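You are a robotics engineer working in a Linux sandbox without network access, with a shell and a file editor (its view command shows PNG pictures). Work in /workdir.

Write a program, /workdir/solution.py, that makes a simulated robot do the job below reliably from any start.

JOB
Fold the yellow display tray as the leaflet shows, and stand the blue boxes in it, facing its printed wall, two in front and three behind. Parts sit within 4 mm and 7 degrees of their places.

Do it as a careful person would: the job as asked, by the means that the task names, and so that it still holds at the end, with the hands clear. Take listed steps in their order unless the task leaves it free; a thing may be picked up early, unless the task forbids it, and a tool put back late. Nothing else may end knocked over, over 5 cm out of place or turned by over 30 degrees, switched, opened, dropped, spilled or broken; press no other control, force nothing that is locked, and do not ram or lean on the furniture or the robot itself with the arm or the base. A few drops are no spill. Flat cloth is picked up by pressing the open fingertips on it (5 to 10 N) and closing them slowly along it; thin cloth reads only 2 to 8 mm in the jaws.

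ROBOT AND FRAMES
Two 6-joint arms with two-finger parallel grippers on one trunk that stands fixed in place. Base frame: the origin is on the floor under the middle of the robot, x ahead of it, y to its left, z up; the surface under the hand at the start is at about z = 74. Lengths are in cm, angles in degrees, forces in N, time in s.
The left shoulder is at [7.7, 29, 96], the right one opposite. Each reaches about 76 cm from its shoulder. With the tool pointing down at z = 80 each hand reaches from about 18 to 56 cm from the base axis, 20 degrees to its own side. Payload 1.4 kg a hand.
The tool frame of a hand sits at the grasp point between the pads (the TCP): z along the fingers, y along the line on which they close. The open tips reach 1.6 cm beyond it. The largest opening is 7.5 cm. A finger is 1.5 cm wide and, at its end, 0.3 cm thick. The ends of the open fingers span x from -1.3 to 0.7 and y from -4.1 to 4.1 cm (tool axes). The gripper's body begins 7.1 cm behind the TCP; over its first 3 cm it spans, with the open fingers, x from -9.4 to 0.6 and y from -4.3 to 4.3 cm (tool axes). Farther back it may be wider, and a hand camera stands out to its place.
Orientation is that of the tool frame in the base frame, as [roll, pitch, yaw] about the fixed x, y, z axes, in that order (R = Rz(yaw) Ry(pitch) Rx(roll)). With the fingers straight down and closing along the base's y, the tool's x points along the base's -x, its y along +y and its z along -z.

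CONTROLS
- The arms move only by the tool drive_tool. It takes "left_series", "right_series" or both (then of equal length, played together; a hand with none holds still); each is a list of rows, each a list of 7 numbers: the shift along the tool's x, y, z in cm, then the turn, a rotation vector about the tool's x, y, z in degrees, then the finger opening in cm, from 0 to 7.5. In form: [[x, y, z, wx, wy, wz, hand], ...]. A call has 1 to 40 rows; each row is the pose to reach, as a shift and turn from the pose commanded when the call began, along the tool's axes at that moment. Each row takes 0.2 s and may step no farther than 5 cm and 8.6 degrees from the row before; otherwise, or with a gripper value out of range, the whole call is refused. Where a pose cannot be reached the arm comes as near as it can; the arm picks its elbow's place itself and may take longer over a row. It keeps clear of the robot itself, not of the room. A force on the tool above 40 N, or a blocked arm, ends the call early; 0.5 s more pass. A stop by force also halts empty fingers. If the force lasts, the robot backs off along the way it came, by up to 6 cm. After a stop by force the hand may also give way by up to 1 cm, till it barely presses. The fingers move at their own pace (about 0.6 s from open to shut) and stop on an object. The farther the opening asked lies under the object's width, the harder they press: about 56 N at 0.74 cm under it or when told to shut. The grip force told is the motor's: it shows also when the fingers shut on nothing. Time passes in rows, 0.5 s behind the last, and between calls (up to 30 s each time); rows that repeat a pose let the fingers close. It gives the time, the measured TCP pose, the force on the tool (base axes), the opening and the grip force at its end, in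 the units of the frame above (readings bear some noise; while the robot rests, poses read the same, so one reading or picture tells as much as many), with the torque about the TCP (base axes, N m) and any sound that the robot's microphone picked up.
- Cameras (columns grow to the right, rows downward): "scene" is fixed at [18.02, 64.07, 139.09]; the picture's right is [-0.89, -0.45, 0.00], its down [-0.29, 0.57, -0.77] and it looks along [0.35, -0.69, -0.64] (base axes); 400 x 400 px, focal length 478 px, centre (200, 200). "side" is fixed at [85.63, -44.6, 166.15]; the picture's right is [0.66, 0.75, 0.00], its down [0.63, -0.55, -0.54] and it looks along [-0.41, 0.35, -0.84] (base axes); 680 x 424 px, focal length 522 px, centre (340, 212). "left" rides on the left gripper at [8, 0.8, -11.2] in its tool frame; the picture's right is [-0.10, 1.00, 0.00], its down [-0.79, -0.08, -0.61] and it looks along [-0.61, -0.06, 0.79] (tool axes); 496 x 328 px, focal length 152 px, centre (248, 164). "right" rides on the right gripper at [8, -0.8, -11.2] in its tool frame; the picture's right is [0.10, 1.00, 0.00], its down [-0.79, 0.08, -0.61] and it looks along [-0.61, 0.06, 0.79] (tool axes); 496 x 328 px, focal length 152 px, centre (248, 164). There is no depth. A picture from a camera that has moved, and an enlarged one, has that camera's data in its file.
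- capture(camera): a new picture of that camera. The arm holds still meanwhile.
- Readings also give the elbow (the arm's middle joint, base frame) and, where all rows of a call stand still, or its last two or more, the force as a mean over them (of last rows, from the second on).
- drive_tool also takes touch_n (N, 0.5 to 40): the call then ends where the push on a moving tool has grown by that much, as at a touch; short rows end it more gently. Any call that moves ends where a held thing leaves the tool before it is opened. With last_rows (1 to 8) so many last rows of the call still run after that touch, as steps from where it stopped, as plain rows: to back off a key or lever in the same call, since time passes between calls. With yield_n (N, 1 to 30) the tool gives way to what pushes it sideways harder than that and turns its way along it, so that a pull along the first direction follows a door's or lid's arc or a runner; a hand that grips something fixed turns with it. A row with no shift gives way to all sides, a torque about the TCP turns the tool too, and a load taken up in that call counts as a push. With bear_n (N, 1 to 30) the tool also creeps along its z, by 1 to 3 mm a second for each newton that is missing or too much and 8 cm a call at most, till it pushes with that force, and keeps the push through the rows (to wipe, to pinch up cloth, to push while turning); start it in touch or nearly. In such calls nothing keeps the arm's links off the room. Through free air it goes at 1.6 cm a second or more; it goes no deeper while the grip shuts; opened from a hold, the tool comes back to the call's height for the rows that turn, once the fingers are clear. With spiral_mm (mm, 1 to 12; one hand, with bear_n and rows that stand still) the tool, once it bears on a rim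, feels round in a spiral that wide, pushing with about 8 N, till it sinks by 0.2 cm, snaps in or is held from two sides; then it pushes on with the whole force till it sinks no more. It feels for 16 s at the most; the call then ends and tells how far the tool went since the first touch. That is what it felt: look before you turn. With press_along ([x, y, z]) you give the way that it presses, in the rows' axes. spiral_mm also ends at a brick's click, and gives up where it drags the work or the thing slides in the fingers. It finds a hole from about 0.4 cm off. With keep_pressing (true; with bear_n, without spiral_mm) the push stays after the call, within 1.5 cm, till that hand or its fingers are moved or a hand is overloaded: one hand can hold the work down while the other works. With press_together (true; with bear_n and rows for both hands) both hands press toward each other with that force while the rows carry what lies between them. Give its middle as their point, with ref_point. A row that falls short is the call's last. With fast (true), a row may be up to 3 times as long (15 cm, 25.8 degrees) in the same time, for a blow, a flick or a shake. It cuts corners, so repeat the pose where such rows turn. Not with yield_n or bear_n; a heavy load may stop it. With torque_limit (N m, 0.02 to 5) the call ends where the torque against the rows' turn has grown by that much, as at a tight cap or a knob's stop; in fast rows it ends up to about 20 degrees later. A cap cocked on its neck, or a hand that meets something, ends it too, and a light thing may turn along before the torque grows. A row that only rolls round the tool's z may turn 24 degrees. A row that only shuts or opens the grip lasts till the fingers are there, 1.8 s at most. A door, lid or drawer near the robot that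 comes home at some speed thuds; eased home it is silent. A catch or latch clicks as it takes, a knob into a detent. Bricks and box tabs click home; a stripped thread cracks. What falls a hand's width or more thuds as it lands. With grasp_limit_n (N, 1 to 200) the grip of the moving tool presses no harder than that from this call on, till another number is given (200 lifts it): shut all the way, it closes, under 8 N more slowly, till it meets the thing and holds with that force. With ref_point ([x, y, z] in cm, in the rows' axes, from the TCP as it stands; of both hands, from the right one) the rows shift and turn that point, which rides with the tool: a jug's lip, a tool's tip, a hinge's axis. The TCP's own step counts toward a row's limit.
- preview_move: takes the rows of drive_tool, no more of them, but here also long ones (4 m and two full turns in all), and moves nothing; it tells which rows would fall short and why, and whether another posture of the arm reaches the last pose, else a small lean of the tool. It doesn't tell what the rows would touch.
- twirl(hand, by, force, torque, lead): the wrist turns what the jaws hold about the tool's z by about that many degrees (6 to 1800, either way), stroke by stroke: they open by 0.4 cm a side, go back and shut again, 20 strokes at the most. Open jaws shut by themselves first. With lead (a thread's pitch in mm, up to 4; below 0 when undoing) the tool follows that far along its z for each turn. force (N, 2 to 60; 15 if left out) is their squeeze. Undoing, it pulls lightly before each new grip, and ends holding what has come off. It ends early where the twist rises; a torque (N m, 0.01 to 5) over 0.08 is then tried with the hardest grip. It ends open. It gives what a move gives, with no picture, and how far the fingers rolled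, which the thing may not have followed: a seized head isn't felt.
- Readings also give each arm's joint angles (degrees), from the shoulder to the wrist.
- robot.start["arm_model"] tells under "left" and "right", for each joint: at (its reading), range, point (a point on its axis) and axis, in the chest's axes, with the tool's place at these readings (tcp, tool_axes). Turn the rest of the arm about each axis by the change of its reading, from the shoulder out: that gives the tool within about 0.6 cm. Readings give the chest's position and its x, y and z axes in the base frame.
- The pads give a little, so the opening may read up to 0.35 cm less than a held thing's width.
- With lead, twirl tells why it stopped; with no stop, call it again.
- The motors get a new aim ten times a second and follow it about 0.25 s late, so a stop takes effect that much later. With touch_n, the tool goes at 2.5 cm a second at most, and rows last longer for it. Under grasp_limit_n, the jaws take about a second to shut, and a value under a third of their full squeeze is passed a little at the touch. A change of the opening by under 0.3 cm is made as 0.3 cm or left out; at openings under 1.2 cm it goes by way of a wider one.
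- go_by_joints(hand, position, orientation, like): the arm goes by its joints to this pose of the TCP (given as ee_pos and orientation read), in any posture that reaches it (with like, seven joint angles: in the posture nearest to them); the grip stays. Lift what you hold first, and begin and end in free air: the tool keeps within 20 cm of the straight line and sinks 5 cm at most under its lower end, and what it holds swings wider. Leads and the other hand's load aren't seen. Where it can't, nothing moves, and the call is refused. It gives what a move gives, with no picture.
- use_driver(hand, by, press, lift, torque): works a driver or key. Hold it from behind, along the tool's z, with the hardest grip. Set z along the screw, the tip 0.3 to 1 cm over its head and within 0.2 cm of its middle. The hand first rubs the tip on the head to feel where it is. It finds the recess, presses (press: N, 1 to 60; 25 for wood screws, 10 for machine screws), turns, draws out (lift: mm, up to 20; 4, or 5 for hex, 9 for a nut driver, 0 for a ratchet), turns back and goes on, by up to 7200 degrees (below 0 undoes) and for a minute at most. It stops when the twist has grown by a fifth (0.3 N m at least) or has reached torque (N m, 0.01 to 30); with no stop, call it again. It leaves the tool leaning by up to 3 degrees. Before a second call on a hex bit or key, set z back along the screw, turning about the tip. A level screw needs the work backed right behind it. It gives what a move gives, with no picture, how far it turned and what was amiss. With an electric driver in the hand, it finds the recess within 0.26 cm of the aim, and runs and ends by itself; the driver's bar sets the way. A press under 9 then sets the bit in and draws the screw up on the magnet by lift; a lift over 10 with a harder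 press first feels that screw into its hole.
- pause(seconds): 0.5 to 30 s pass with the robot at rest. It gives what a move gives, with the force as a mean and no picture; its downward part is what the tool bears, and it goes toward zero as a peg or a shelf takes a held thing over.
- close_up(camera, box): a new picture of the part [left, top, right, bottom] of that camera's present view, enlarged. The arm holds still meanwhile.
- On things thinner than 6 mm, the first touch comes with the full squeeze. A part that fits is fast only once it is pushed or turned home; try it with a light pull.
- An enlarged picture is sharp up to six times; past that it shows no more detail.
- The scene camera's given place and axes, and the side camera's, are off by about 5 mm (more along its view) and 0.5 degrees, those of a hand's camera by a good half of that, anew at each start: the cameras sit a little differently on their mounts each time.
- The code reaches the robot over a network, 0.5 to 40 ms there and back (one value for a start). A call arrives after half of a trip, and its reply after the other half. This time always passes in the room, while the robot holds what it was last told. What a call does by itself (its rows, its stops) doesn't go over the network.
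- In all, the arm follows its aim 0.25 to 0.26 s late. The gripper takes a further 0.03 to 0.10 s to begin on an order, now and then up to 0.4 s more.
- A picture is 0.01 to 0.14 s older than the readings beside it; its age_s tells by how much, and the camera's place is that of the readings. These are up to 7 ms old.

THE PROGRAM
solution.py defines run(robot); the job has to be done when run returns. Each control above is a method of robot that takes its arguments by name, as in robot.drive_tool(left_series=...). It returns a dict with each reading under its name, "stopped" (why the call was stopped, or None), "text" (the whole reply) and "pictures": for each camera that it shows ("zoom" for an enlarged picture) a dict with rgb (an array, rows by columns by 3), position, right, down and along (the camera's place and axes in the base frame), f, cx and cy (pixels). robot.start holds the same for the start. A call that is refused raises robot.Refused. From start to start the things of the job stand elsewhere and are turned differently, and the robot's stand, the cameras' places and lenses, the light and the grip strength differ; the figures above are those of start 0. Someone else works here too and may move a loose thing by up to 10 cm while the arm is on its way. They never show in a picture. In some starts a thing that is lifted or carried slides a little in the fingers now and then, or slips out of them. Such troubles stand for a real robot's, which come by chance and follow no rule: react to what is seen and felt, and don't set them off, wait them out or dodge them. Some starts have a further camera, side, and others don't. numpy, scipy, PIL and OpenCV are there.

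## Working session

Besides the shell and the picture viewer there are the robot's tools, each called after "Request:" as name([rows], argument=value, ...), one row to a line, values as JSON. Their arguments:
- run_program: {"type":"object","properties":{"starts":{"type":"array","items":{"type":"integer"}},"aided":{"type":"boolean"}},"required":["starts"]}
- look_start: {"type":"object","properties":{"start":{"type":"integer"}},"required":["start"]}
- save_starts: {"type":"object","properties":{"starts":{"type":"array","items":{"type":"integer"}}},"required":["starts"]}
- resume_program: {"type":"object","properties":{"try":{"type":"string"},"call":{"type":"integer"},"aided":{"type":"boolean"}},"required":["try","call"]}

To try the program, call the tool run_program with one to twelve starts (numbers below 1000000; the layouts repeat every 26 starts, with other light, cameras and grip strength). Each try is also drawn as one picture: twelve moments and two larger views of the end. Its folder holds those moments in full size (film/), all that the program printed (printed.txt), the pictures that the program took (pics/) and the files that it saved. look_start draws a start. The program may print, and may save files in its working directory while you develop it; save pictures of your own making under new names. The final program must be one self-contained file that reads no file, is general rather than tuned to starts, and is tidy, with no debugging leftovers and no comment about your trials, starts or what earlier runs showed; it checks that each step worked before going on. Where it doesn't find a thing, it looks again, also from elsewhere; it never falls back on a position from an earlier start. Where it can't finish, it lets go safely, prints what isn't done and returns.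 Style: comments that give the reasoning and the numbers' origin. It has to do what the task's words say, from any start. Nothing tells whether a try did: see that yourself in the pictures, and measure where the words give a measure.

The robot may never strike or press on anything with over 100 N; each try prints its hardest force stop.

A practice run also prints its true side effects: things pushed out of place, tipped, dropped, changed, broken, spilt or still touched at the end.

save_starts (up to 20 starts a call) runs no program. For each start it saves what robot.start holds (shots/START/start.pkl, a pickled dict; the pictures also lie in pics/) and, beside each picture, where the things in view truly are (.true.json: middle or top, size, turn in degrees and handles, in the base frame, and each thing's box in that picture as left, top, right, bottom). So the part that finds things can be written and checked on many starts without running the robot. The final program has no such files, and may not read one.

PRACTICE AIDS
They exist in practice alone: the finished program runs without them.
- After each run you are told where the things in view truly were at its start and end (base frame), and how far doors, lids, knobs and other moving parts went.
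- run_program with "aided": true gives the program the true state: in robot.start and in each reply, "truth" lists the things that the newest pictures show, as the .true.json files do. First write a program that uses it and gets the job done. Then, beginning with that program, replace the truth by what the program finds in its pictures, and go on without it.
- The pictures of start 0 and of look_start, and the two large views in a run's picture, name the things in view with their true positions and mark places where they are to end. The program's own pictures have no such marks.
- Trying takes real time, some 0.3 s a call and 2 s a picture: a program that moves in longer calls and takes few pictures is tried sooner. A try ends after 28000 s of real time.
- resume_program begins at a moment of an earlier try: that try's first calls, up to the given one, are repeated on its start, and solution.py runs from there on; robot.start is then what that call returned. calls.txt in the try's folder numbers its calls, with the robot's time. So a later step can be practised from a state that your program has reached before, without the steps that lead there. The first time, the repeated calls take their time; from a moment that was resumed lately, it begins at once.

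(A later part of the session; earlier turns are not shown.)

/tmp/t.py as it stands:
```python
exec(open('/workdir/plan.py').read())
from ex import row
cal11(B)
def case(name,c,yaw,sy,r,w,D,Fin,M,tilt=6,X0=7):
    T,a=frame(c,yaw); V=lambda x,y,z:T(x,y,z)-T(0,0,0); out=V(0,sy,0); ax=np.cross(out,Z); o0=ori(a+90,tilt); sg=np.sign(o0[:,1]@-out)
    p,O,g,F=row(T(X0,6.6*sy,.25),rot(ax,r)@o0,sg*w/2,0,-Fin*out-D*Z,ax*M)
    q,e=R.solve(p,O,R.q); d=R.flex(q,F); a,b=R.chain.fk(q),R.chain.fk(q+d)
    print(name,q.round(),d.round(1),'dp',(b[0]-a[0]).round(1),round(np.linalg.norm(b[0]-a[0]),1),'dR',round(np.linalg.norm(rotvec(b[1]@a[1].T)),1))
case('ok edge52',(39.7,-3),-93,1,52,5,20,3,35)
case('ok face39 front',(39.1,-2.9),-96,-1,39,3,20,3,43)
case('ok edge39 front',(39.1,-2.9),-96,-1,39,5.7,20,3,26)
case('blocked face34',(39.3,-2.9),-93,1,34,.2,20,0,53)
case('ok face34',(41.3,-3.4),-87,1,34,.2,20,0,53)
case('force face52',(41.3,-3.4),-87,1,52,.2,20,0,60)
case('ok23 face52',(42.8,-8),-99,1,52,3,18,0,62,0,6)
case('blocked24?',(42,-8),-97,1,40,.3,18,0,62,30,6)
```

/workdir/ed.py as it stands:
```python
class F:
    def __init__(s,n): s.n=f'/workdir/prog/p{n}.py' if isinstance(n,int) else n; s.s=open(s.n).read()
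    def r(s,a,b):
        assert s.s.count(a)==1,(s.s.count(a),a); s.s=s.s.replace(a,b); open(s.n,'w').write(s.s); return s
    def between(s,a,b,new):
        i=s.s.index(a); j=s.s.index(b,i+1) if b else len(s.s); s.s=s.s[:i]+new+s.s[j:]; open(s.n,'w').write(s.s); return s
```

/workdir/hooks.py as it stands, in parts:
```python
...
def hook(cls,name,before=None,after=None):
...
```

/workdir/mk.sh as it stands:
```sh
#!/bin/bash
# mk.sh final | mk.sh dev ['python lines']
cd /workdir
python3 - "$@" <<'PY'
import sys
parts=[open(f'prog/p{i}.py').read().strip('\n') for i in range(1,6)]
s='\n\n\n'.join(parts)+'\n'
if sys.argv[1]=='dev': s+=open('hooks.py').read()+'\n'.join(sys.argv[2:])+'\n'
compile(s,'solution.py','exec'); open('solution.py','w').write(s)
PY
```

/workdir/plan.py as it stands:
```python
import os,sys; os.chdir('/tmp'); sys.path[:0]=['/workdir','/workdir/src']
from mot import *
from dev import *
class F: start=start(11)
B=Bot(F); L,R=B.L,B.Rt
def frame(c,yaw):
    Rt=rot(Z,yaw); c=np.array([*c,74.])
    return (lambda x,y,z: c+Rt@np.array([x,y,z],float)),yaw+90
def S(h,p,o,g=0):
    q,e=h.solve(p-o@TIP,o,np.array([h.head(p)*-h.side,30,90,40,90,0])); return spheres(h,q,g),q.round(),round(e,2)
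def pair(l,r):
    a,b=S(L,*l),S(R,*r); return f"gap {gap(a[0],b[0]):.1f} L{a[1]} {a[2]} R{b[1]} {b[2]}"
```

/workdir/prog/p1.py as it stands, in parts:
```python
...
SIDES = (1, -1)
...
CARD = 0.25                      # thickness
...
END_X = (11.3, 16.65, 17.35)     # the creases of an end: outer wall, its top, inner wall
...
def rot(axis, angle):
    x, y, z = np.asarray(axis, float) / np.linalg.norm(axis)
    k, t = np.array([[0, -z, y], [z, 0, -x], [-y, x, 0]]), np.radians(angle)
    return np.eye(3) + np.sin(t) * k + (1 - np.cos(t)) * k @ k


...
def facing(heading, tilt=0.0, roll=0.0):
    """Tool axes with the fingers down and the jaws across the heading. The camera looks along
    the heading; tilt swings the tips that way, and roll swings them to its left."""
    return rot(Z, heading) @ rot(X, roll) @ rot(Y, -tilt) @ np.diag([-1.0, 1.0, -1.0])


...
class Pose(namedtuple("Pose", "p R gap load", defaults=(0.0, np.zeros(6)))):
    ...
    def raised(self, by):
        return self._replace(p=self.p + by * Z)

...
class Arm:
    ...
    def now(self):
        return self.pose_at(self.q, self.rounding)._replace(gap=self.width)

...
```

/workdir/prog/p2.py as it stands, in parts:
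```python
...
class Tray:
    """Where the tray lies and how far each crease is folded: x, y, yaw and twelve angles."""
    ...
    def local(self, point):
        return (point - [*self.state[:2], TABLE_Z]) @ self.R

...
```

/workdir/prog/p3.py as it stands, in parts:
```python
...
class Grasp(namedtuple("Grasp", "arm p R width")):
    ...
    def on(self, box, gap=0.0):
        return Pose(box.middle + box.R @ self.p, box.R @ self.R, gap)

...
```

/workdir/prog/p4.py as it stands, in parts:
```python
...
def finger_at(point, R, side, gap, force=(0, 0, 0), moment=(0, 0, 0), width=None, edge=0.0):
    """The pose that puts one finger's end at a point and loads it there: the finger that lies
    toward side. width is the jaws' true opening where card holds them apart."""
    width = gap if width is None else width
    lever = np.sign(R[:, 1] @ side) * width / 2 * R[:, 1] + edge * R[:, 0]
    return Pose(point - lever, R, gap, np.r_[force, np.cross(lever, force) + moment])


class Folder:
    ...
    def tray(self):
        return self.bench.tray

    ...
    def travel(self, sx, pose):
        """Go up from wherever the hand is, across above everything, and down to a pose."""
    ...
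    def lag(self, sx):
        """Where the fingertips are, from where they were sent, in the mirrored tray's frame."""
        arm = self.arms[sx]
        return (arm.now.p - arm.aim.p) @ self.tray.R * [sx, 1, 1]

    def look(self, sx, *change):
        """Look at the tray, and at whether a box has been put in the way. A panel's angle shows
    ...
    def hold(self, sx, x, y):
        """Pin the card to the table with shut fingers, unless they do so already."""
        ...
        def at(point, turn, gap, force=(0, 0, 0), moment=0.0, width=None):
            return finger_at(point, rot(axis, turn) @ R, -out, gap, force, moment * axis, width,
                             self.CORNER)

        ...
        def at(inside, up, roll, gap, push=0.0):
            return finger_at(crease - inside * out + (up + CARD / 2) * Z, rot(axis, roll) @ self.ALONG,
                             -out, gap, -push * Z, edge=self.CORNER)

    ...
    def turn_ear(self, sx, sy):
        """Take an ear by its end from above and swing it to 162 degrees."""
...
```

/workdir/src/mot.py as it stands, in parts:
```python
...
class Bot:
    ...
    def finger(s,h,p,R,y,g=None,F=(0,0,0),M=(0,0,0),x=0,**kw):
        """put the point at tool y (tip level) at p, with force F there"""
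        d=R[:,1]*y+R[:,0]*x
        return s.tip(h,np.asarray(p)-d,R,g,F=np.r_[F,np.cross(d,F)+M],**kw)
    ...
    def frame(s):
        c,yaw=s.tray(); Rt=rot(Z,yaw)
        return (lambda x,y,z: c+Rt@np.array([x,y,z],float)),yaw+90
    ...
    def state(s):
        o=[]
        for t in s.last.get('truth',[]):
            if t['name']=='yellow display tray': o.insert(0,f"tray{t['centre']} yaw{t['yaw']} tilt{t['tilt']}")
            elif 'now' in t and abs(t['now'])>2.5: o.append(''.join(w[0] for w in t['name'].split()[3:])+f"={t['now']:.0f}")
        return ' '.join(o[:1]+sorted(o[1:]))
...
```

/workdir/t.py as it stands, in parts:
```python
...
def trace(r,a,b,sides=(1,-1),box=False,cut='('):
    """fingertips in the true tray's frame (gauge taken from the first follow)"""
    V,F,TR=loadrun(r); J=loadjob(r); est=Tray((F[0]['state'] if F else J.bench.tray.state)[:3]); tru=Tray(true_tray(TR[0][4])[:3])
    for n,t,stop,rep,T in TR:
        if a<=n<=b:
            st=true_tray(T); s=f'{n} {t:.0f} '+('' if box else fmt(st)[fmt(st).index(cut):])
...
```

```bash
cd /workdir && export OMP_NUM_THREADS=1 OPENBLAS_NUM_THREADS=1 && python3 - <<'E'
from ed import F
f=F(4)
f.r('''class Folder:
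''','''def end_way(*points):
    """Poses of the finger nearer the tray's middle, from (distance beyond the end's crease, height,
    roll, opening, force outward, force upward). 0.2 cm more allow for the finger's thickness."""
    return [finger_at(np.array([END_X[0] + out + 0.2, 0, up]), facing(90, 5, roll), -X, gap,
                      (push_out, 0, push_up))
            for out, up, roll, gap, push_out, push_up in points]


class Folder:
''')
f.between('''    # Ways of the finger nearer''','''    # The jaws shut while''','''    # Ways round an end wall, for end_way. Under the bent flap:
    UNDER = [(12.5, 2.5, 35, 0, 0, 0), (12.5, 0.7, 35, 0, 0, 0), (9.3, 0.7, 38, 0, -0.5, 0),
             (6.6, 0.7, 38, 0, -2, 0), (6.2, 2.2, 35, 0, -1, 1.5)]
    # Up and in, till the outer wall nearly stands against the ears:
    LIFT = [(5.3, 3.8, 28, 0, -1.5, 1.5), (4, 5.2, 22, 0, -1.5, 1), (2.5, 6.1, 16, 0, -2, 0.5),
            (1.7, 6.4, 13, 0, -2, 0), (1.1, 6.55, 11, 0, -2, 0), (0.6, 6.6, 10, 0, -2, 0)]
    # Of the two creases on top the outer is the stiffer, and gives only to a push right by it:
    BREAK = [(-0.4, 6.5, 10, 0, -3.5, -1.5), (-0.7, 6.1, 10, 0, -6, -12), (-1.1, 5.3, 10, 0, -3, -16),
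             (-1.8, 4, 10, 0, 2, -8)]
    BACK = [(-1.8, 5.5, 10, 0, 0, -2), (0, 7.2, 20, 0, -2, 0), (2.2, 7.5, 30, 0, -1, 0),
            (5.5, 7, 38, 0, 0, 0), (5.5, 9, 38, 7, 0, 0)]
    # One finger rolls the inner wall down while the other backs the outer wall:
    ROLL = [(2, 8, 38, 7, -1, 0), (-1, 7.2, 38, 6.6, -1.5, -1), (-2.3, 6.4, 35, 5.2, -1.5, -1.5),
            (-2.8, 5.6, 30, 4.6, -1.5, -2), (-3.2, 4.2, 18, 4.4, -1, -3), (-3.2, 2.2, 0, 3.7, 0, -2)]
''')
f.r('''        # Wide jaws gather an ear that points farther out than the wrist can turn.
        for first in np.arange(max(0, angle), 92, 2):
            wide = at(max(min(angle + 10, 0), angle, -30), 6.5, hand_turn=first)
''','''        # One finger goes down behind the ear and sweeps it to where the wrist can turn.
        behind = crease + 4.8 * rot(Z, -sy * max(angle - 32, -58)) @ X
        for first in np.arange(max(0, angle), 88, 2):
            wide = finger_at(behind, at(first).R, sy * Y, 6.5)
''')
f.between('''    def close_end(self, sx):''','''        if self.tray.state[end[0]] < 15:  # ears''','''    def break_top(self, sx):
        """Raise an end with a fingertip and push it over, 6.55 cm from its crease: 5 mm beyond the
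        narrow top. From 7.1 cm on, the inner wall's crease would give instead."""
        crease, lead = np.array([END_X[0], 0, CARD / 2]), 0.0
        self.travel(sx, *end_way(self.UNDER[0]))
        self.move(sx, end_way(*self.UNDER))
        for pose in end_way(*self.LIFT):
            aim = pose.p + lead * (pose.p - crease) / 6.55
            self.move(sx, [pose._replace(p=aim)])
            lead -= 0.7 * (np.linalg.norm((aim + self.lag(sx) - crease)[::2]) - 6.55)
        for pose in end_way(*self.BREAK):
            self.move(sx, [pose.raised(lead)])
        self.move(sx, end_way(*self.BACK))

    def roll_in(self, sx):
        """Roll an inner wall over the ears and squeeze it against the outer one."""
        arm = self.arms[sx]
        self.move(sx, end_way(*self.ROLL))
        self.move(sx, end_way(*self.SQUEEZE))
        caught = 0.6 < arm.width < 1.3  # three layers of card and the play between them
        self.body.move({arm: [arm.now._replace(gap=0.3)] * 2})  # unload before letting go
        height = self.tray.local(arm.now.p)[2]
        self.move(sx, end_way(*[(-2, height, 0, 3.5, 0, 0)] * 2, (-2, 12, 0, 3.5, 0, 0)))
        self.look(sx, Tray.ENDS[sx], (90, 75, 105) if caught else (50, 50, 55))

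    def close_end(self, sx):
        """Raise an end wall, roll its inner wall over the ears and press the tabs home."""
        end, ears = Tray.ENDS[sx], [Tray.EARS[sx, sy] for sy in SIDES]
        for sy in SIDES:
            if self.tray.state[Tray.EARS[sx, sy]] < 70 and self.tray.state[end[0]] < 15:
                self.turn_ear(sx, sy)
        self.hold(-sx, 6.5, -0.6)
        if self.tray.state[end[0]] < 80:
            if self.tray.state[end[1:]].sum() < 55:
                self.break_top(sx)
            else:
                self.travel(sx, *end_way(self.BACK[-1]))
            self.roll_in(sx)
''')
E
cat > x2.py <<'E'
def exp(J):
    mv=Folder.move; on=[0]
    def move(self,sx,poses,**k):
        if not on[0]: return mv(self,sx,poses,**k)
        for i,p in enumerate(poses):
            if i and p.gap==poses[i-1].gap and np.allclose(p.p,poses[i-1].p) and np.allclose(p.load,poses[i-1].load): continue
            mv(self,sx,[p],**k)
    Folder.move=move
    for n in ('break_top','roll_in'): hook(Folder,n,lambda *a:on.__setitem__(0,1),lambda *a:on.__setitem__(0,0))
EXTRA=[exp]
E
python3 mock.py 0 && ./mk.sh dev "$(cat x2.py)" 'RESUME=("072_start0",385)' 'MAXGO=3' 'MAXCARRY=10' 'VERBOSE=True'
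```

```text
0 5s 743s | r0(46,-30)>(53,-34) SLIDE l30(43,27)>(60,24) r0(38,-33)>(38,-44) END r20(53,-34)>T l20(60,24)>T l20(54,29)>T r20(38,-44)>T r42(68,-26)>(53,-28) r20(53,-28)>T
```

Request:
resume_program(try="072_start0", call=385, aided=true)

```text
start 0: the program ran to its end; ended at 1094 s after 209 calls; force stops 0; side effects: none; picture: runs/073_start0/film.png
truly, at the start (base frame, cm): yellow display tray middle [50.9, -3.4, 74.1], turned -59.0 degrees; cistern block box middle [43.1, 26.6, 78.1], turned -28.0 degrees; cistern block box middle [53.5, 29.0, 78.1], turned -102.0 degrees; cistern block box middle [38.4, -32.9, 78.1], turned -128.0 degrees; cistern block box middle [46.3, -30.3, 78.1], turned -74.0 degrees; cistern block box middle [68.0, -26.2, 78.1], turned 79.0 degrees; yellow display tray left inner wall middle [40.6, 13.6, 74.1], turned to 0.0 degrees (shut 90.0, open 0.0); yellow display tray left front ear middle [35.6, 3.7, 74.1], turned to 0.0 degrees (shut 90.0, open 0.0); yellow display tray left wall top middle [42.1, 11.1, 74.1], turned to 0.0 degrees (shut 90.0, open 0.0); yellow display tray left outer wall middle [43.7, 8.6, 74.1], turned to 0.0 degrees (shut 90.0, open 0.0); yellow display tray left back ear middle [51.7, 13.5, 74.1], turned to 0.0 degrees (shut 90.0, open 0.0); yellow display tray front wall middle [42.8, -8.4, 74.1], turned to 0.0 degrees (shut 90.0, open 0.0); yellow display tray back wall middle [59.1, 1.6, 74.1], turned to 0.0 degrees (shut 90.0, open 0.0); yellow display tray right front ear middle [50.2, -20.3, 74.1], turned to 0.0 degrees (shut 90.0, open 0.0); yellow display tray right outer wall middle [58.2, -15.4, 74.1], turned to 0.0 degrees (shut 90.0, open 0.0)
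truly, at the end (base frame, cm): yellow display tray middle [37.5, -1.3, 74.1], turned -91.0 degrees; cistern block box middle [62.1, 27.5, 78.1], turned -2.0 degrees; cistern block box middle [60.4, 12.5, 78.1], turned -19.0 degrees; cistern block box middle [38.6, -44.3, 78.1], turned 155.0 degrees; cistern block box middle [53.6, -34.1, 78.1], turned 175.0 degrees; cistern block box middle [68.0, -26.2, 78.1], turned 79.0 degrees; yellow display tray left wall top middle [37.8, 13.4, 78.7], turned to 16.0 degrees (shut 90.0, open 0.0); yellow display tray right wall top middle [37.3, -12.3, 79.5], turned to 88.8 degrees (shut 90.0, open 0.0); yellow display tray left inner wall middle [37.8, 11.3, 80.4], turned to 79.1 degrees (shut 90.0, open 0.0); yellow display tray right front ear middle [33.6, -12.2, 76.6], turned to 89.6 degrees (shut 90.0, open 0.0); yellow display tray right outer wall middle [37.3, -12.7, 76.8], turned to 89.5 degrees (shut 90.0, open 0.0); yellow display tray right inner wall middle [37.3, -12.0, 76.9], turned to 90.5 degrees (shut 90.0, open 0.0); yellow display tray left outer wall middle [37.8, 11.7, 76.3], turned to 52.0 degrees (shut 90.0, open 0.0); yellow display tray right back ear middle [41.1, -12.4, 76.6], turned to 89.6 degrees (shut 90.0, open 0.0); yellow display tray left front ear middle [34.0, 9.8, 76.6], turned to 88.5 degrees (shut 90.0, open 0.0); yellow display tray left back ear middle [41.5, 9.7, 76.6], turned to 88.5 degrees (shut 90.0, open 0.0)
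truly, parts that move: yellow display tray left inner wall turns from 90 (shut) to 0 (open) degrees: 0 at the start, 0 to 139 on the way, 79.1 at the end; yellow display tray left front ear turns from 90 (shut) to 0 (open) degrees: 0 at the start, -77.6 to 162.5 on the way, 88.5 at the end; yellow display tray left wall top turns from 90 (shut) to 0 (open) degrees: 0 at the start, -5.3 to 59 on the way, 16 at the end; yellow display tray left outer wall turns from 90 (shut) to 0 (open) degrees: 0 at the start, 0 to 90.7 on the way, 52 at the end; yellow display tray left back ear turns from 90 (shut) to 0 (open) degrees: 0 at the start, -33.9 to 154.5 on the way, 88.5 at the end; yellow display tray front wall turns from 90 (shut) to 0 (open) degrees: 0 at the start, 0 to 160.9 on the way, 91.4 at the end; yellow display tray back wall turns from 90 (shut) to 0 (open) degrees: 0 at the start, 0 to 91.4 on the way, 91.4 at the end; yellow display tray right front ear turns from 90 (shut) to 0 (open) degrees: 0 at the start, -77.6 to 161.9 on the way, 89.6 at the end
Not done: locking an end wall and all after it: it did not hold
```

```bash
cd /workdir && export OMP_NUM_THREADS=1 OPENBLAS_NUM_THREADS=1 && cat runs/073_start0*/out.txt | cut -c1-130 | head -24; python3 -c "
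from t import *
trace('073_start0',392,428,(1,),cut='R')
" | sed 's/L [-0-9]* [-0-9]* [-0-9]* //'
```

```text
 385     0 close_end 1
 430   847    v1 see  (36.5 -1.1 -89.7) W 91 90 E 84 84 84 84 R 51 50 51 L 3 1 17 | d [-1.  -0.   0.3]
 430   847 close_end 1
 451   879    v3 see  (36.5 -1.1 -89.8) W 91 90 E 84 84 84 84 R 95 75 105 L 3 1 17 | d [-1.  -0.   0.2]
 451   879 press_home 1
 455   885    heard click, click
 464   896    v5 see  (36.5 -1.1 -89.9) W 91 90 E 90 90 84 84 R 90 90 90 L 3 1 17 | d [-1.   0.   0.1]
 464   896 close_end -1
 509   957    v7 see  (36.5 -0.5 -90.0) W 91 90 E 90 90 84 84 R 90 90 90 L 57 83 22 | d [-1.   0.9  1. ]
 509   957        true (37.5 -1.4 -91.0) W 89 89 E 90 90 - 86 R 90 89 90 L - 31 79
 509   957 close_end -1
 529   986    v9 see  (36.6 -1.2 -89.9) W 91 90 E 90 90 84 84 R 90 90 90 L 51 49 54 | d [-0.9  0.2  1.1]
 529   986        true (37.5 -1.4 -91.0) W 91 89 E 90 90 - 86 R 90 89 90 L - 26 79
 529   986 close_end -1
 549  1017    v11 see  (36.5 -1.4 -90.1) W 91 90 E 90 90 84 84 R 90 90 90 L 50 33 54 | d [-1.1  0.   0.9]
 549  1017        true (37.6 -1.4 -91.0) W 91 91 E 90 90 - 88 R 90 89 90 L - 11 78
 549  1017 close_end -1
 570  1050    v13 see  (36.5 -0.5 -90.5) W 91 90 E 90 90 84 84 R 90 90 90 L 56 81 23 | d [-1.   0.8  0.5]
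 570  1050        true (37.5 -1.3 -91.0) W 91 91 E 90 90 - 88 R 90 89 90 L - 31 79
 570  1050 close_end -1
 590  1082    v15 see  (36.5 -1.2 -90.4) W 91 90 E 90 90 84 84 R 90 90 90 L 51 38 56 | d [-1.   0.1  0.6]
 590  1082        true (37.5 -1.3 -91.0) W 91 91 E 90 90 - 88 R 90 89 90 L - 16 79
 590  1082 PRINT Not done: locking an end wall and all after it: it did not hold
 590  1082 LET GO
392 801 R -0 0 21 | [24.1 -0.1  2.4] w0.00 F[-1  0  2] 
393 802 R -0 0 21 | [24.1 -0.1  2.3] w0.00 F[0 0 1] 
394 803 R -0 0 21 | [24.2 -0.1  0.6] w0.00 F[1 1 2] 
395 804 R -0 0 21 | [21.6 -0.1  0.4] w0.00 F[-3 -4  3] 
396 805 R -0 2 30 | [20.8  0.1  0.4] w0.00 F[  1 -12   3] 
397 806 R 7 10 45 | [18.7 -0.3  2.2] w0.00 F[ 1 -3 -1] 
398 807 R 20 11 44 | [17.5 -0.3  3.9] w0.00 F[-2 -4 -2] 
399 808 R 34 10 40 | [16.6 -0.3  5.3] w0.00 F[ 3 -3  0] 
400 809 R 46 11 44 | [15.2 -0.4  6.2] w0.00 F[-2 -6  3] 
401 810 R 56 12 46 | [14.1 -0.4  6.5] w0.00 F[-2 -6  6] 
402 810 R 72 4 26 | [13.2 -0.3  6.3] w0.00 F[-3 -4  2] 
403 811 R 80 4 24 | [12.5 -0.3  6.3] w0.00 F[-4 -4  1] 
404 812 R 90 5 24 | [11.3 -0.3  6.3] w0.00 F[-4 -4  3] 
405 814 R 91 4 23 | [11.3 -0.3  5.9] w0.00 F[-4 -7 13] 
406 815 R 90 4 23 | [11.4 -0.3  5.8] w0.00 F[-1 -6 24] 
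407 816 R 90 3 23 | [11.5 -0.3  5.8] w0.00 F[-2 -5 25] 
408 818 R 90 3 23 | [11.4 -0.3  6. ] w0.00 F[-2 -4  3] 
409 819 R 85 2 23 | [11.7 -0.3  7.3] w0.00 F[4 1 0] 
410 820 R 66 2 23 | [14.2 -0.4  7.5] w0.00 F[ 4  1 -2] 
411 821 R 50 1 22 | [17.7 -0.6  7. ] w0.00 F[-1  1  2] 
412 822 R 50 1 22 | [20.5 -0.5  6.9] w7.02 F[-4  1  1] 
413 824 R 66 2 24 | [16.8 -0.5  5.9] w7.02 F[ 0 -1  2] 
414 825 R 90 3 24 | [13.6 -0.5  5. ] w6.60 F[-1 -2  2] 
415 826 R 91 19 40 | [12.5 -0.6  5. ] w5.17 F[-4 -8  3] 
416 827 R 91 48 39 | [11.6 -0.6  4.8] w4.58 F[ 0 -4  5] 
417 829 R 89 76 42 | [10.4 -0.4  3.8] w4.29 F[ 0 -1  4] 
418 830 R 89 94 46 | [10.1 -0.2  2.4] w3.69 F[-4 -1  3] 
419 831 R 89 98 56 | [10.5 -0.1  2.4] w2.39 F[3 3 0] 
420 832 R 89 88 75 | [10.8 -0.1  2.4] w1.77 F[ 4  3 -3] 
421 833 R 89 87 77 | [10.7 -0.3  2.4] w1.72 F[-3 -2 -2] 
422 834 R 89 87 77 | [10.7 -0.3  2.4] w1.69 F[-3 -3 -2] 
423 836 R 90 81 84 | [10.6 -0.3  2.3] w1.69 F[-2 -4 15] 
424 838 R 90 72 98 | [10.7 -0.2  2.5] w1.35 F[-2 -3  0] 
425 840 R 87 71 80 | [10.9 -0.   2.6] w3.56 F[ 5  4 -1] 
426 842 R 52 49 51 | [11.9 -0.5 12.1] w3.56 F[-2  0 -2] 
427 844 R 52 49 51 | [17.7 -1.9 14.3] w0.00 F[3 2 0] 
```

```bash
cd /workdir && export OMP_NUM_THREADS=1 OPENBLAS_NUM_THREADS=1 && python3 -c "
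from t import *
trace('073_start0',433,447,(1,),cut='R')
" | sed 's/L [-0-9]* [-0-9]* [-0-9]* //'; python3 -c "
from t import *
trace('073_start0',472,525,(-1,),cut='L')
"
```

```text
433 855 R 52 49 51 | [16.  -0.3  5.9] w6.94 F[-1  0  3] 
434 856 R 53 50 51 | [13.  -0.3  5. ] w6.55 F[ 2 -1  1] 
435 857 R 61 55 55 | [11.2 -0.1  4.8] w5.25 F[-1 -1 -1] 
436 858 R 66 59 58 | [10.8 -0.2  4.3] w4.63 F[-2 -1  1] 
437 859 R 77 56 65 | [10.2 -0.2  3.8] w4.34 F[-6 -3  3] 
438 860 R 86 68 76 | [10.  -0.1  2.2] w3.64 F[-3 -1  2] 
439 862 R 88 76 81 | [10.5  0.   2. ] w2.47 F[ 3  2 -1] 
440 863 R 89 78 91 | [10.8 -0.   2. ] w1.59 F[0 0 0] stopped in row 1 (right hand): the held 
441 864 R 89 77 92 | [10.9 -0.   2.1] w1.59 F[ 2  2 -2] 
442 865 R 90 70 108 | [11.1 -0.1  2.1] w1.01 F[-2 -1  0] 
443 866 R 90 74 106 | [11.1 -0.1  2.1] w0.86 F[ 0 -2  0] 
444 868 R 90 76 104 | [11.  -0.2  1.9] w0.91 F[-4 -4 13] 
445 871 R 90 76 104 | [11.2 -0.   2.1] w0.88 F[3 0 0] 
446 871 R 90 76 103 | [11.6 -0.1  1.8] w3.48 F[ 6  3 -2] 
447 874 R 90 76 103 | [11.7 -0.1 11.9] w3.48 F[ 1  0 -2] 
472 912 L 0 0 20 | [-24.1  -0.    2.2] w0.00 F[1 0 2] 
473 913 L 0 0 20 | [-24.1  -0.1   0.5] w0.00 F[ 0 -1  1] 
474 914 L -0 0 20 | [-21.4  -0.2   0.3] w0.00 F[0 4 2] 
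475 916 L -0 -0 19 | [-21.2  -0.5   0.1] w0.00 F[ 0 17  7] 
476 916 L -0 11 46 | [-19.2  -0.4   1.9] w0.00 F[-1  4  0] 
477 918 L 15 14 48 | [-17.6  -0.4   3.7] w0.00 F[-2  4  0] 
478 918 L 24 14 48 | [-16.8  -0.3   4.7] w0.00 F[-1  7 -2] 
479 919 L 36 16 60 | [-15.2  -0.4   5.5] w0.00 F[-2  6  4] 
480 920 L 43 16 73 | [-14.2  -0.4   5.8] w0.00 F[-2  4  3] 
481 921 L 52 16 74 | [-13.3  -0.4   6.1] w0.00 F[-3  5  3] 
482 922 L 60 15 74 | [-12.5  -0.4   6.4] w0.00 F[-4  5  4] 
483 922 L 76 15 73 | [-10.7  -0.4   6.5] w0.00 F[-3  4  4] 
484 924 L 89 16 108 | [-9.2 -0.4  5. ] w0.00 F[-2  1  7] 
485 925 L 85 14 120 | [-9.2 -0.4  4.2] w0.00 F[ 0 -2 10] 
486 927 L 91 16 139 | [-9.5 -0.5  2.8] w0.00 F[-2 -2  4] 
487 928 L 77 9 114 | [-9.5 -0.3  5.1] w0.00 F[-1 -1  0] 
488 929 L 59 6 90 | [-11.2  -0.2   7. ] w0.00 F[ 5 -3 -1] 
489 931 L 46 5 75 | [-13.8  -0.3   7.3] w0.00 F[ 6 -2 -1] 
490 932 L 46 5 75 | [-17.6  -0.5   6.4] w0.00 F[-2 -2  1] 
491 933 L 46 5 75 | [-20.3  -0.3   6.6] w6.97 F[-5 -2  0] 
492 934 L 46 5 75 | [-16.3  -0.5   5.5] w6.97 F[1 1 2] 
493 936 L 62 6 92 | [-13.4  -0.6   4.7] w6.58 F[-1  2  2] 
494 937 L 72 8 102 | [-11.4  -0.5   4.4] w5.17 F[-4  2  2] 
495 938 L 75 9 111 | [-10.9  -0.5   4. ] w4.60 F[-2  2  2] 
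496 939 L 81 9 117 | [-10.2  -0.4   3.4] w4.29 F[-5  2  4] 
497 940 L 89 11 136 | [-10.1  -0.3   1.7] w3.69 F[-3  1  2] 
498 942 L 90 14 139 | [-10.2  -0.2   1.5] w2.65 F[ 2 -5  0] 
499 942 L 91 35 131 | [-10.6  -0.2   1.5] w1.72 F[ 3 -3 -2] 
500 943 L 91 45 128 | [-10.9  -0.3   1.4] w1.20 F[-3  0 -3] 
501 944 L 91 56 123 | [-11.   -0.3   1.5] w0.83 F[ 1 -2 -3] 
502 946 L 90 59 121 | [-10.8  -0.4   1.2] w0.88 F[-3  3 12] 
503 948 L 90 59 120 | [-10.7  -0.3   1.3] w0.88 F[-2  4  4] 
504 950 L 90 47 119 | [-11.1  -0.    0.9] w3.51 F[ 2 -4 -2] 
505 952 L - 31 79 | [-11.5  -0.3  11.6] w3.48 F[-2  2 -2] 
506 955 L 52 31 79 | [-17.3  -1.9  13.9] w0.00 F[ 2 -2  0] 
508 957 L - 31 79 | [-15.6  14.   14. ] w0.00 F[-4  1  0] 
510 963 L 52 31 79 | [-20.7  -0.2  11.2] w6.97 F[ 3  0 -1] 
511 964 L 52 31 79 | [-20.7  -0.3   6.5] w6.97 F[1 1 2] 
512 965 L 52 31 79 | [-16.9  -0.5   5.6] w6.97 F[1 0 2] 
513 966 L 52 31 79 | [-13.8  -0.6   4.6] w6.58 F[0 1 3] 
514 968 L 58 33 85 | [-12.1  -0.4   4.3] w5.17 F[-2  1  2] 
515 968 L 62 33 88 | [-11.5  -0.4   4.2] w4.58 F[-2  2  3] 
516 969 L 65 33 88 | [-11.3  -0.4   4.4] w4.58 F[-3  6 10] 
517 971 L 75 14 103 | [-10.6  -0.4   4.8] w4.03 F[-2  7 18] 
518 972 L 75 12 105 | [-10.9  -0.4   5. ] w3.46 F[-2  4 18] 
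519 973 L 76 9 108 | [-11.1  -0.3   5. ] w2.94 F[-5  3 14] 
520 974 L 76 8 108 | [-11.   -0.4   5. ] w2.91 F[-5  7 15] 
521 974 L 77 8 108 | [-10.9  -0.4   5.1] w2.94 F[-3  6 16] 
522 976 L 79 10 105 | [-10.7  -0.6   4.7] w2.94 F[-1  6 29] 
523 978 L 80 9 105 | [-10.7  -0.4   5.3] w2.86 F[-4  3  2] 
524 979 L 69 27 94 | [-11.6  -0.1   5.3] w3.56 F[ 2 -4  2] 
525 981 L 52 26 79 | [-12.1  -0.2  11.5] w3.56 F[ 0  1 -2] 
```

```bash
cd /workdir && export OMP_NUM_THREADS=1 OPENBLAS_NUM_THREADS=1
python3 - <<'E'
from ed import F
f=F(4)
f.between('''    # Ways round an end wall''','''    def __init__(self, bench, porter)''','''    # Ways round an end wall, for end_way. Against the bent flap's edge, which rides up the finger,
    # then up and in along an arc so wide that the finger never drags toward the creases, and back:
    LIFT = [(12.5, 2.5, 35, 0, 0, 0), (12.5, 0.7, 35, 0, 0, 0), (9.3, 0.8, 38, 0, -0.5, 0),
            (7.2, 1.3, 38, 0, -2, 0.5), (6.5, 2.6, 38, 0, -1.5, 1.5), (6.4, 5, 38, 0, -1.5, 1.5),
            (5, 7, 38, 0, -1.5, 1), (2.6, 8.3, 38, 0, -1.5, 0), (-0.5, 8.7, 38, 0, -1.5, 0),
            (3.6, 7.6, 38, 0, 0, 0), (5.2, 6.2, 38, 4.6, 0, 0), (4.3, 5.5, 38, 4.6, 0, 0)]
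    RAISE = [(2.4, 6.7, 38, 4.6, -1, 0), (1.1, 7, 38, 4.6, -1, 0), (0.2, 7.1, 38, 4.6, -1.5, 0)]
    # The uncreased top is stiffer than the inner wall's crease. It gives first to a finger that
    # starts close by and slides away from it:
    BREAK = [(-1, 7.1, 38, 4.6, -2, -1), (-2.3, 6.4, 35, 4.6, -2, -2)]
    # An end that is curled already is raised by the other finger:
    AGAIN = [(5.5, 9, 38, 7, 0, 0), (2, 8, 38, 7, -1, 0), (-1, 7.2, 38, 6.6, -2, 0),
             (-3.6, 6.9, 38, 5.8, -3, 0)]
    # One finger rolls the inner wall down while the other backs the outer wall:
    ROLL = [(-2.8, 5.6, 30, 4.6, -1.5, -2), (-3.2, 4.2, 18, 4.4, -1, -3), (-3.2, 2.2, 0, 3.7, 0, -2)]
    # The jaws shut low down and rise meanwhile, which keeps the tabs from jamming on the floor:
    SQUEEZE = ([(-2.4, 1.4, 0, 2.8, 0, -1)] * 2 + [(-1.9, 1.6, 2, 2.2, 0, 0)] * 2
               + [(-1.4, 1.9, 4, 1.6, 0, 0.5)] * 2 + [(-0.85, 2.3, 2, 0.9, 0, 1)] * 2
               + [(-0.55, 2.5, 0, 0.3, 0, 0)] * 4 + [(-0.55, 1.6, -4, 0.3, 0, -10)] * 2)

''')
f.between('''    def break_top(self, sx):''','''    def roll_in(self, sx):''','''    def break_top(self, sx):
        """Raise an end and crease its top. That works from 6.3 to 7.6 cm over the lowest crease,
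        so the finger is steered to the middle of that span as it comes in."""
        crease, radius, lead = np.array([END_X[0], 0, CARD / 2]), 6.95, 0.0
        self.travel(sx, *end_way(self.LIFT[0]))
        self.move(sx, end_way(*self.LIFT))
        for pose in end_way(*self.RAISE):
            aim = pose.p + lead * (pose.p - crease) / radius
            self.move(sx, [pose._replace(p=aim)])
            lead -= 0.7 * (np.linalg.norm((self.finger(sx, -X) - crease)[::2]) - radius)
        self.move(sx, [pose.raised(lead) for pose in end_way(*self.BREAK)])

''')
f.r('''                self.travel(sx, *end_way(self.BACK[-1]))
''','''                self.travel(sx, *end_way(self.AGAIN[0]))
                self.move(sx, end_way(*self.AGAIN))
''')
f.r('''    def look(self, sx, *change):''','''    def finger(self, sx, side, edge=0.0):
        """Where the end of the finger that lies toward side is, in the mirrored tray's frame."""
        hand = self.arms[sx].now
        return max((self.tray.local(hand.p + hand.R @ [edge, s * hand.gap / 2, 0]) * [sx, 1, 1]
                    for s in SIDES), key=lambda end: end @ side)

    def look(self, sx, *change):''')
f.between('''            hand = arm.now
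            ends = [self.tray''','''        down = -(20''','''            return self.finger(sx, -out, self.CORNER) * [1, 1, 0] + CARD * Z

''')
E
sed -i 's/^            if i and p.gap==poses.*$/            if i+1<len(poses) and p.gap==poses[i+1].gap and np.allclose(p.p,poses[i+1].p): n+=1; continue/; s/^            mv(self,sx,\[p\],\*\*k)/            mv(self,sx,[p]*n,**k); n=1/; s/^        for i,p in enumerate(poses):/        n=1\n&/' x2.py; cat x2.py
python3 mock.py 0 && ./mk.sh dev "$(cat x2.py)" 'RESUME=("072_start0",385)' 'MAXGO=3' 'MAXCARRY=10' 'VERBOSE=True'
```

```text
def exp(J):
    mv=Folder.move; on=[0]
    def move(self,sx,poses,**k):
        if not on[0]: return mv(self,sx,poses,**k)
        n=1
        for i,p in enumerate(poses):
            if i+1<len(poses) and p.gap==poses[i+1].gap and np.allclose(p.p,poses[i+1].p): n+=1; continue
            mv(self,sx,[p]*n,**k); n=1
    Folder.move=move
    for n in ('break_top','roll_in'): hook(Folder,n,lambda *a:on.__setitem__(0,1),lambda *a:on.__setitem__(0,0))
EXTRA=[exp]
0 5s 729s | r0(46,-30)>(53,-34) SLIDE l30(43,27)>(60,24) r0(38,-33)>(38,-44) END r20(53,-34)>T l20(60,24)>T l20(54,29)>T r20(38,-44)>T r42(68,-26)>(53,-28) r20(53,-28)>T
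```

Request:
resume_program(try="072_start0", call=385, aided=true)

```text
start 0: the program ran to its end; ended at 1295 s after 342 calls; force stops 0; side effects: none; picture: runs/074_start0/film.png
truly, at the start (base frame, cm): yellow display tray middle [50.9, -3.4, 74.1], turned -59.0 degrees; cistern block box middle [43.1, 26.6, 78.1], turned -28.0 degrees; cistern block box middle [53.5, 29.0, 78.1], turned -102.0 degrees; cistern block box middle [38.4, -32.9, 78.1], turned -128.0 degrees; cistern block box middle [46.3, -30.3, 78.1], turned -74.0 degrees; cistern block box middle [68.0, -26.2, 78.1], turned 79.0 degrees; yellow display tray left inner wall middle [40.6, 13.6, 74.1], turned to 0.0 degrees (shut 90.0, open 0.0); yellow display tray left front ear middle [35.6, 3.7, 74.1], turned to 0.0 degrees (shut 90.0, open 0.0); yellow display tray left wall top middle [42.1, 11.1, 74.1], turned to 0.0 degrees (shut 90.0, open 0.0); yellow display tray left outer wall middle [43.7, 8.6, 74.1], turned to 0.0 degrees (shut 90.0, open 0.0); yellow display tray left back ear middle [51.7, 13.5, 74.1], turned to 0.0 degrees (shut 90.0, open 0.0); yellow display tray front wall middle [42.8, -8.4, 74.1], turned to 0.0 degrees (shut 90.0, open 0.0); yellow display tray back wall middle [59.1, 1.6, 74.1], turned to 0.0 degrees (shut 90.0, open 0.0); yellow display tray right front ear middle [50.2, -20.3, 74.1], turned to 0.0 degrees (shut 90.0, open 0.0); yellow display tray right outer wall middle [58.2, -15.4, 74.1], turned to 0.0 degrees (shut 90.0, open 0.0)
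truly, at the end (base frame, cm): yellow display tray middle [37.4, -1.6, 74.1], turned -91.0 degrees; cistern block box middle [62.1, 27.5, 78.1], turned -2.0 degrees; cistern block box middle [40.3, -8.3, 78.4], turned -90.0 degrees; cistern block box middle [38.6, -44.3, 78.1], turned 155.0 degrees; cistern block box middle [40.3, -1.4, 78.4], turned -90.0 degrees; cistern block box middle [68.0, -26.2, 78.1], turned 79.0 degrees; yellow display tray back wall middle [44.3, -1.7, 76.8], turned to 89.4 degrees (shut 90.0, open 0.0); yellow display tray left back ear middle [41.4, 9.3, 76.7], turned to 89.6 degrees (shut 90.0, open 0.0); yellow display tray left wall top middle [37.5, 9.4, 79.5], turned to 90.2 degrees (shut 90.0, open 0.0); yellow display tray right wall top middle [37.2, -12.7, 79.5], turned to 88.8 degrees (shut 90.0, open 0.0); yellow display tray left inner wall middle [37.5, 9.0, 76.8], turned to 89.0 degrees (shut 90.0, open 0.0); yellow display tray right inner wall middle [37.2, -12.3, 76.9], turned to 90.4 degrees (shut 90.0, open 0.0); yellow display tray left outer wall middle [37.5, 9.7, 76.8], turned to 89.5 degrees (shut 90.0, open 0.0); yellow display tray right outer wall middle [37.2, -13.0, 76.8], turned to 89.5 degrees (shut 90.0, open 0.0); yellow display tray front wall middle [30.4, -1.5, 76.8], turned to 89.4 degrees (shut 90.0, open 0.0); yellow display tray left front ear middle [33.7, 9.4, 76.7], turned to 89.6 degrees (shut 90.0, open 0.0)
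truly, parts that move: yellow display tray left inner wall turns from 90 (shut) to 0 (open) degrees: 0 at the start, 0 to 108.6 on the way, 89 at the end; yellow display tray left front ear turns from 90 (shut) to 0 (open) degrees: 0 at the start, 0 to 90.1 on the way, 89.6 at the end; yellow display tray left wall top turns from 90 (shut) to 0 (open) degrees: 0 at the start, 0 to 98.3 on the way, 90.2 at the end; yellow display tray left outer wall turns from 90 (shut) to 0 (open) degrees: 0 at the start, 0 to 90.6 on the way, 89.5 at the end; yellow display tray left back ear turns from 90 (shut) to 0 (open) degrees: 0 at the start, 0 to 90.1 on the way, 89.6 at the end; yellow display tray front wall turns from 90 (shut) to 0 (open) degrees: 0 at the start, 0 to 90.5 on the way, 89.4 at the end; yellow display tray back wall turns from 90 (shut) to 0 (open) degrees: 0 at the start, 0 to 89.4 on the way, 89.4 at the end; yellow display tray right front ear turns from 90 (shut) to 0 (open) degrees: 0 at the start, 0 to 97.4 on the way, 89.6 at the end
standing the boxes in the tray: the tray is not where it was; looking again
```

```bash
cd /workdir && export OMP_NUM_THREADS=1 OPENBLAS_NUM_THREADS=1 && cat runs/074_start0*/out.txt | cut -c1-150 | sed 's/W 9. 9. E 90 90 90 90 R 90 90 90 L 90 90 90//; s/ trim.*//' | head -90
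```

```text
 385     0 close_end 1
 425   840    v1 see  (36.4 -1.6 -90.4) W 91 90 E 84 84 84 84 R 93 75 105 L 3 1 17 | d [-1.   0.   0.6]
 425   840 press_home 1
 429   846    heard click, click
 438   857    v3 see  (36.3 -1.5 -90.2) W 91 90 E 90 90 84 84 R 90 90 90 L 3 1 17 | d [-1.1  0.1  0.8]
 438   857 close_end -1
 478   913    v5 see  (36.3 -1.3 -90.1) W 91 90 E 90 90 84 84 R 90 90 90 L 91 75 105 | d [-1.   0.3  0.9]
 478   913 press_home -1
 482   918    heard click, click
 491   930    v7 see  (36.3 -1.4 -90.0)  | d [-1.   0.2  1. ]
 491   930 carry [59.0 13.0 4.1 y-19 r3.4]
 496   940    v8 measure True [-14.37  22.51] 71.1 r3.9 true [-14.5   22.85] 72.0
 498   942    settle 0.25 1 [-0.27  0.09 -0.73] -> [ 0.02 -0.12  0.22]
 503   951    v9 see  (36.2 -1.6 -90.1)  | d [-1.1 -0.   0.9]
 503   951    v9 held left w3.6 t30 [-0. -0. -0.] [-0. -0. -0.] err [-0.41  0.05  0.19] true tilt 2
 507   955    settle 0.15 2 [-0.21  0.08 -0.64] -> [ 0.08 -0.06  0.06]
 511   958    settle 0.08 3 [ 0.15 -0.07 -0.  ] -> [ 0.02 -0.07 -0.02]
 515   966    v10 see  (36.3 -1.5 -90.0)  | d [-1.1  0.1  1. ]
 515   966    v10 measure True [7.01 3.  ] 0.1 r4.9 true [7.05 3.02] 1.0
 515   966 carry [39.3 -8.5 4.3 y-90 r4.9]
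 518   975    v11 measure True [7.21 3.12] 0.5 r4.9 true [7.05 3.02] 1.0
 519   976    settle 0.25 0 [-0.03 -0.    0.03] -> [-0.03 -0.    0.03]
 524   985    v12 see  (36.3 -1.6 -89.9)  | d [-1.1  0.   1.1]
 524   985    v12 held right w3.6 t0 [0.11 0.   0.  ] [ 0. -0. -0.] err [ 0.03 -0.02 -0.02] true tilt 0
 527   988    settle 0.15 1 [0.02 0.11 0.18] -> [ 0.04  0.02 -0.03]
 530   990    settle 0.08 2 [-0.02 -0.05 -0.14] -> [-0.01  0.02 -0.02]
 534   997    v13 see  (36.2 -1.6 -90.2)  | d [-1.2  0.   0.8]
 534   997    v13 measure True [6.36 3.26] -0.2 r5.9 true [6.44 3.31] 0.0
 534   997 carry [39.5 -7.9 4.3 y-90 r5.9]
 536  1002    v14 measure True [6.51 3.41] -0.2 r6.9 true [6.44 3.31] 0.0
 537  1003    settle 0.25 0 [0.06 0.08 0.04] -> [0.06 0.08 0.04]
 542  1010    v15 see  (36.3 -1.6 -89.9)  | d [-1.1 -0.   1.1]
 542  1010    v15 held right w3.6 t0 [-0.01  0.    0.  ] [ 0. -0.  0.] err [ 0.05 -0.08  0.01] true tilt 0
 544  1012    settle 0.15 0 [-0.01  0.1   0.02] -> [-0.01  0.1   0.02]
 545  1013    settle 0.08 0 [-0.02  0.07  0.06] -> [-0.02  0.07  0.06]
 549  1020    v16 see  (36.2 -1.6 -90.1)  | d [-1.2  0.   0.9]
 549  1020    v16 measure True [6.35 3.1 ] 0.3 r7.9 true [6.45 3.11] 0.0
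 549  1020 carry [39.3 -7.9 4.3 y-90 r7.9]
 551  1024    v17 measure True [6.51 3.24] 0.3 r8.9 true [6.45 3.11] 0.0
 552  1026    settle 0.25 0 [-0.03 -0.   -0.1 ] -> [-0.03 -0.   -0.1 ]
 557  1033    v18 see  (36.3 -1.6 -89.9)  | d [-1.1 -0.   1.1]
 557  1033    v18 held right w3.6 t0 [-0.02 -0.   -0.  ] [0. 0. 0.] err [ 0.05 -0.15 -0.04] true tilt 0
 562  1037    settle 0.15 3 [0.1  0.16 0.08] -> [ 0.01  0.03 -0.02]
 570  1043    settle 0.08 7 [ 0.14  0.15 -0.01] -> [-0.18 -0.2  -0.1 ]
 574  1051    v19 see  (36.2 -1.5 -90.2)  | d [-1.2  0.1  0.8]
 574  1051    v19 measure True [6.66 2.99] 1.1 r9.9 true [6.75 3.02] 0.0
 574  1051 carry [53.1 -33.6 4.1 y175 r4.5]
 576  1054    v20 measure True [32.13 16.75] -94.1 r5.5 true [32.21 16.76] -94.0
 577  1055    settle 0.25 0 [-0.01 -0.03  0.09] -> [-0.01 -0.03  0.09]
 582  1066    v21 FAIL (36.2 -1.5 -90.2)  | d [-1.2  0.1  0.8]
 582  1066        true (37.4 -1.6 -91.0) W 89 89 E - 90 - 90 R 90 89 90 L 90 90 89
 583  1073 PRINT standing the boxes in the tray: the tray is not where it was; looking again
 583  1073 LET GO
 603  1103    v27 see  (36.2 -1.5 -90.0)  | d [-1.2  0.1  1. ]
 603  1103 boxes [67.4 -25.7 4.1 y-101] [52.9 -33.7 4.1 y176 r5.5] [60.6 27.9 4.1 y-2 r5.6] [38.1 -44.2 4.1 y155 r4.1] [39.3 -8.1 4.1 y-90 r2.5]
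 603  1103 carry [52.9 -33.7 4.1 y176 r5.5]
 606  1111    v28 measure True [32.39 16.81] -94.9 r5.6 true [32.31 16.97] -94.0
 607  1112    settle 0.25 0 [0.02 0.17 0.22] -> [0.02 0.17 0.22]
 612  1123    v29 see  (36.3 -1.4 -90.2)  | d [-1.1  0.2  0.8]
 612  1123    v29 held right w3.6 t15 [ 0. -0. -0.] [-0. -0.  0.] err [ 0.16 -0.12  0.06] true tilt 0
 614  1126    settle 0.15 0 [0.04 0.14 0.1 ] -> [0.04 0.14 0.1 ]
 618  1129    settle 0.08 3 [-0.03  0.14  0.09] -> [0.03 0.   0.06]
 622  1137    v30 see  (36.3 -1.5 -90.3)  | d [-1.1  0.1  0.7]
 622  1137    v30 measure True [-0.39  3.15] 0.1 r6.6 true [-0.36  3.19] 0.0
 622  1137    v30 measure True [6.77 3.02] 0.5 r3.5 true [6.75 3.02] 0.0
 622  1137 carry [39.4 -1.1 4.3 y-90 r6.6]
 625  1145    v31 measure True [-0.48  3.21] 0.0 r7.4 true [-0.36  3.19] 0.0
 627  1147    settle 0.25 1 [-0.18  0.03 -0.77] -> [-0.06  0.01 -0.03]
 632  1155    v32 see  (36.1 -1.3 -90.4)  | d [-1.3  0.3  0.6]
 632  1155    v32 held left w3.6 t0 [ 0.2  0.  -0. ] [0. 0. 0.] err [-0.07  0.12 -0.01] true tilt 0
 638  1160    settle 0.15 4 [-0.15 -0.03 -0.53] -> [-0.11  0.08  0.03]
 646  1166    settle 0.08 7 [-0.05  0.08 -0.21] -> [-0.02  0.03 -0.13]
 650  1174    v33 see  (36.4 -1.4 -90.0)  | d [-1.   0.2  1. ]
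 650  1174    v33 measure True [0.16 2.72] -1.2 r8.4 true [0.15 2.8 ] -1.0
 650  1174    v33 measure True [6.96 2.98] -0.4 r4.5 true [6.75 3.02] 0.0
 650  1174 carry [39.4 -8.4 4.1 y-90 r4.5]
 653  1183    v34 measure True [6.95 2.96] -0.1 r4.4 true [6.75 3.02] 0.0
 654  1184    settle 0.25 0 [0.05 0.06 0.06] -> [0.05 0.06 0.06]
 659  1193    v35 see  (36.3 -1.6 -89.8)  | d [-1.1  0.   1.2]
 659  1193    v35 held right w3.6 t0 [0. 0. 0.] [ 0.  0. -0.] err [ 0.01 -0.14 -0.3 ] true tilt 0
 661  1195    settle 0.15 0 [ 0.04 -0.04 -0.04] -> [ 0.04 -0.04 -0.04]
 663  1196    settle 0.08 1 [0.07 0.08 0.1 ] -> [0.06 0.03 0.08]
 667  1204    v36 see  (36.2 -1.5 -90.2)  | d [-1.2  0.1  0.8]
 667  1204    v36 measure True [0.07 2.79] -0.9 r9.4 true [0.15 2.8 ] -1.0
 667  1204    v36 measure True [6.58 3.07] 2.1 r5.4 true [6.65 3.02] 0.0
 667  1204 carry [39.0 -1.6 4.3 y-91 r9.4]
 670  1212    v37 measure True [0.   2.86] -1.1 r10.4 true [0.15 2.8 ] -1.0
 672  1214    settle 0.25 1 [-0.3   0.24 -0.98] -> [ 0.08 -0.13  0.11]
 677  1222    v38 see  (36.1 -1.6 -90.4)  | d [-1.3 -0.   0.6]
 677  1222    v38 held left w3.6 t0 [ 0.27  0.   -0.  ] [0. 0. 0.] err [-0.43  0.1   0.06] true tilt 0
```

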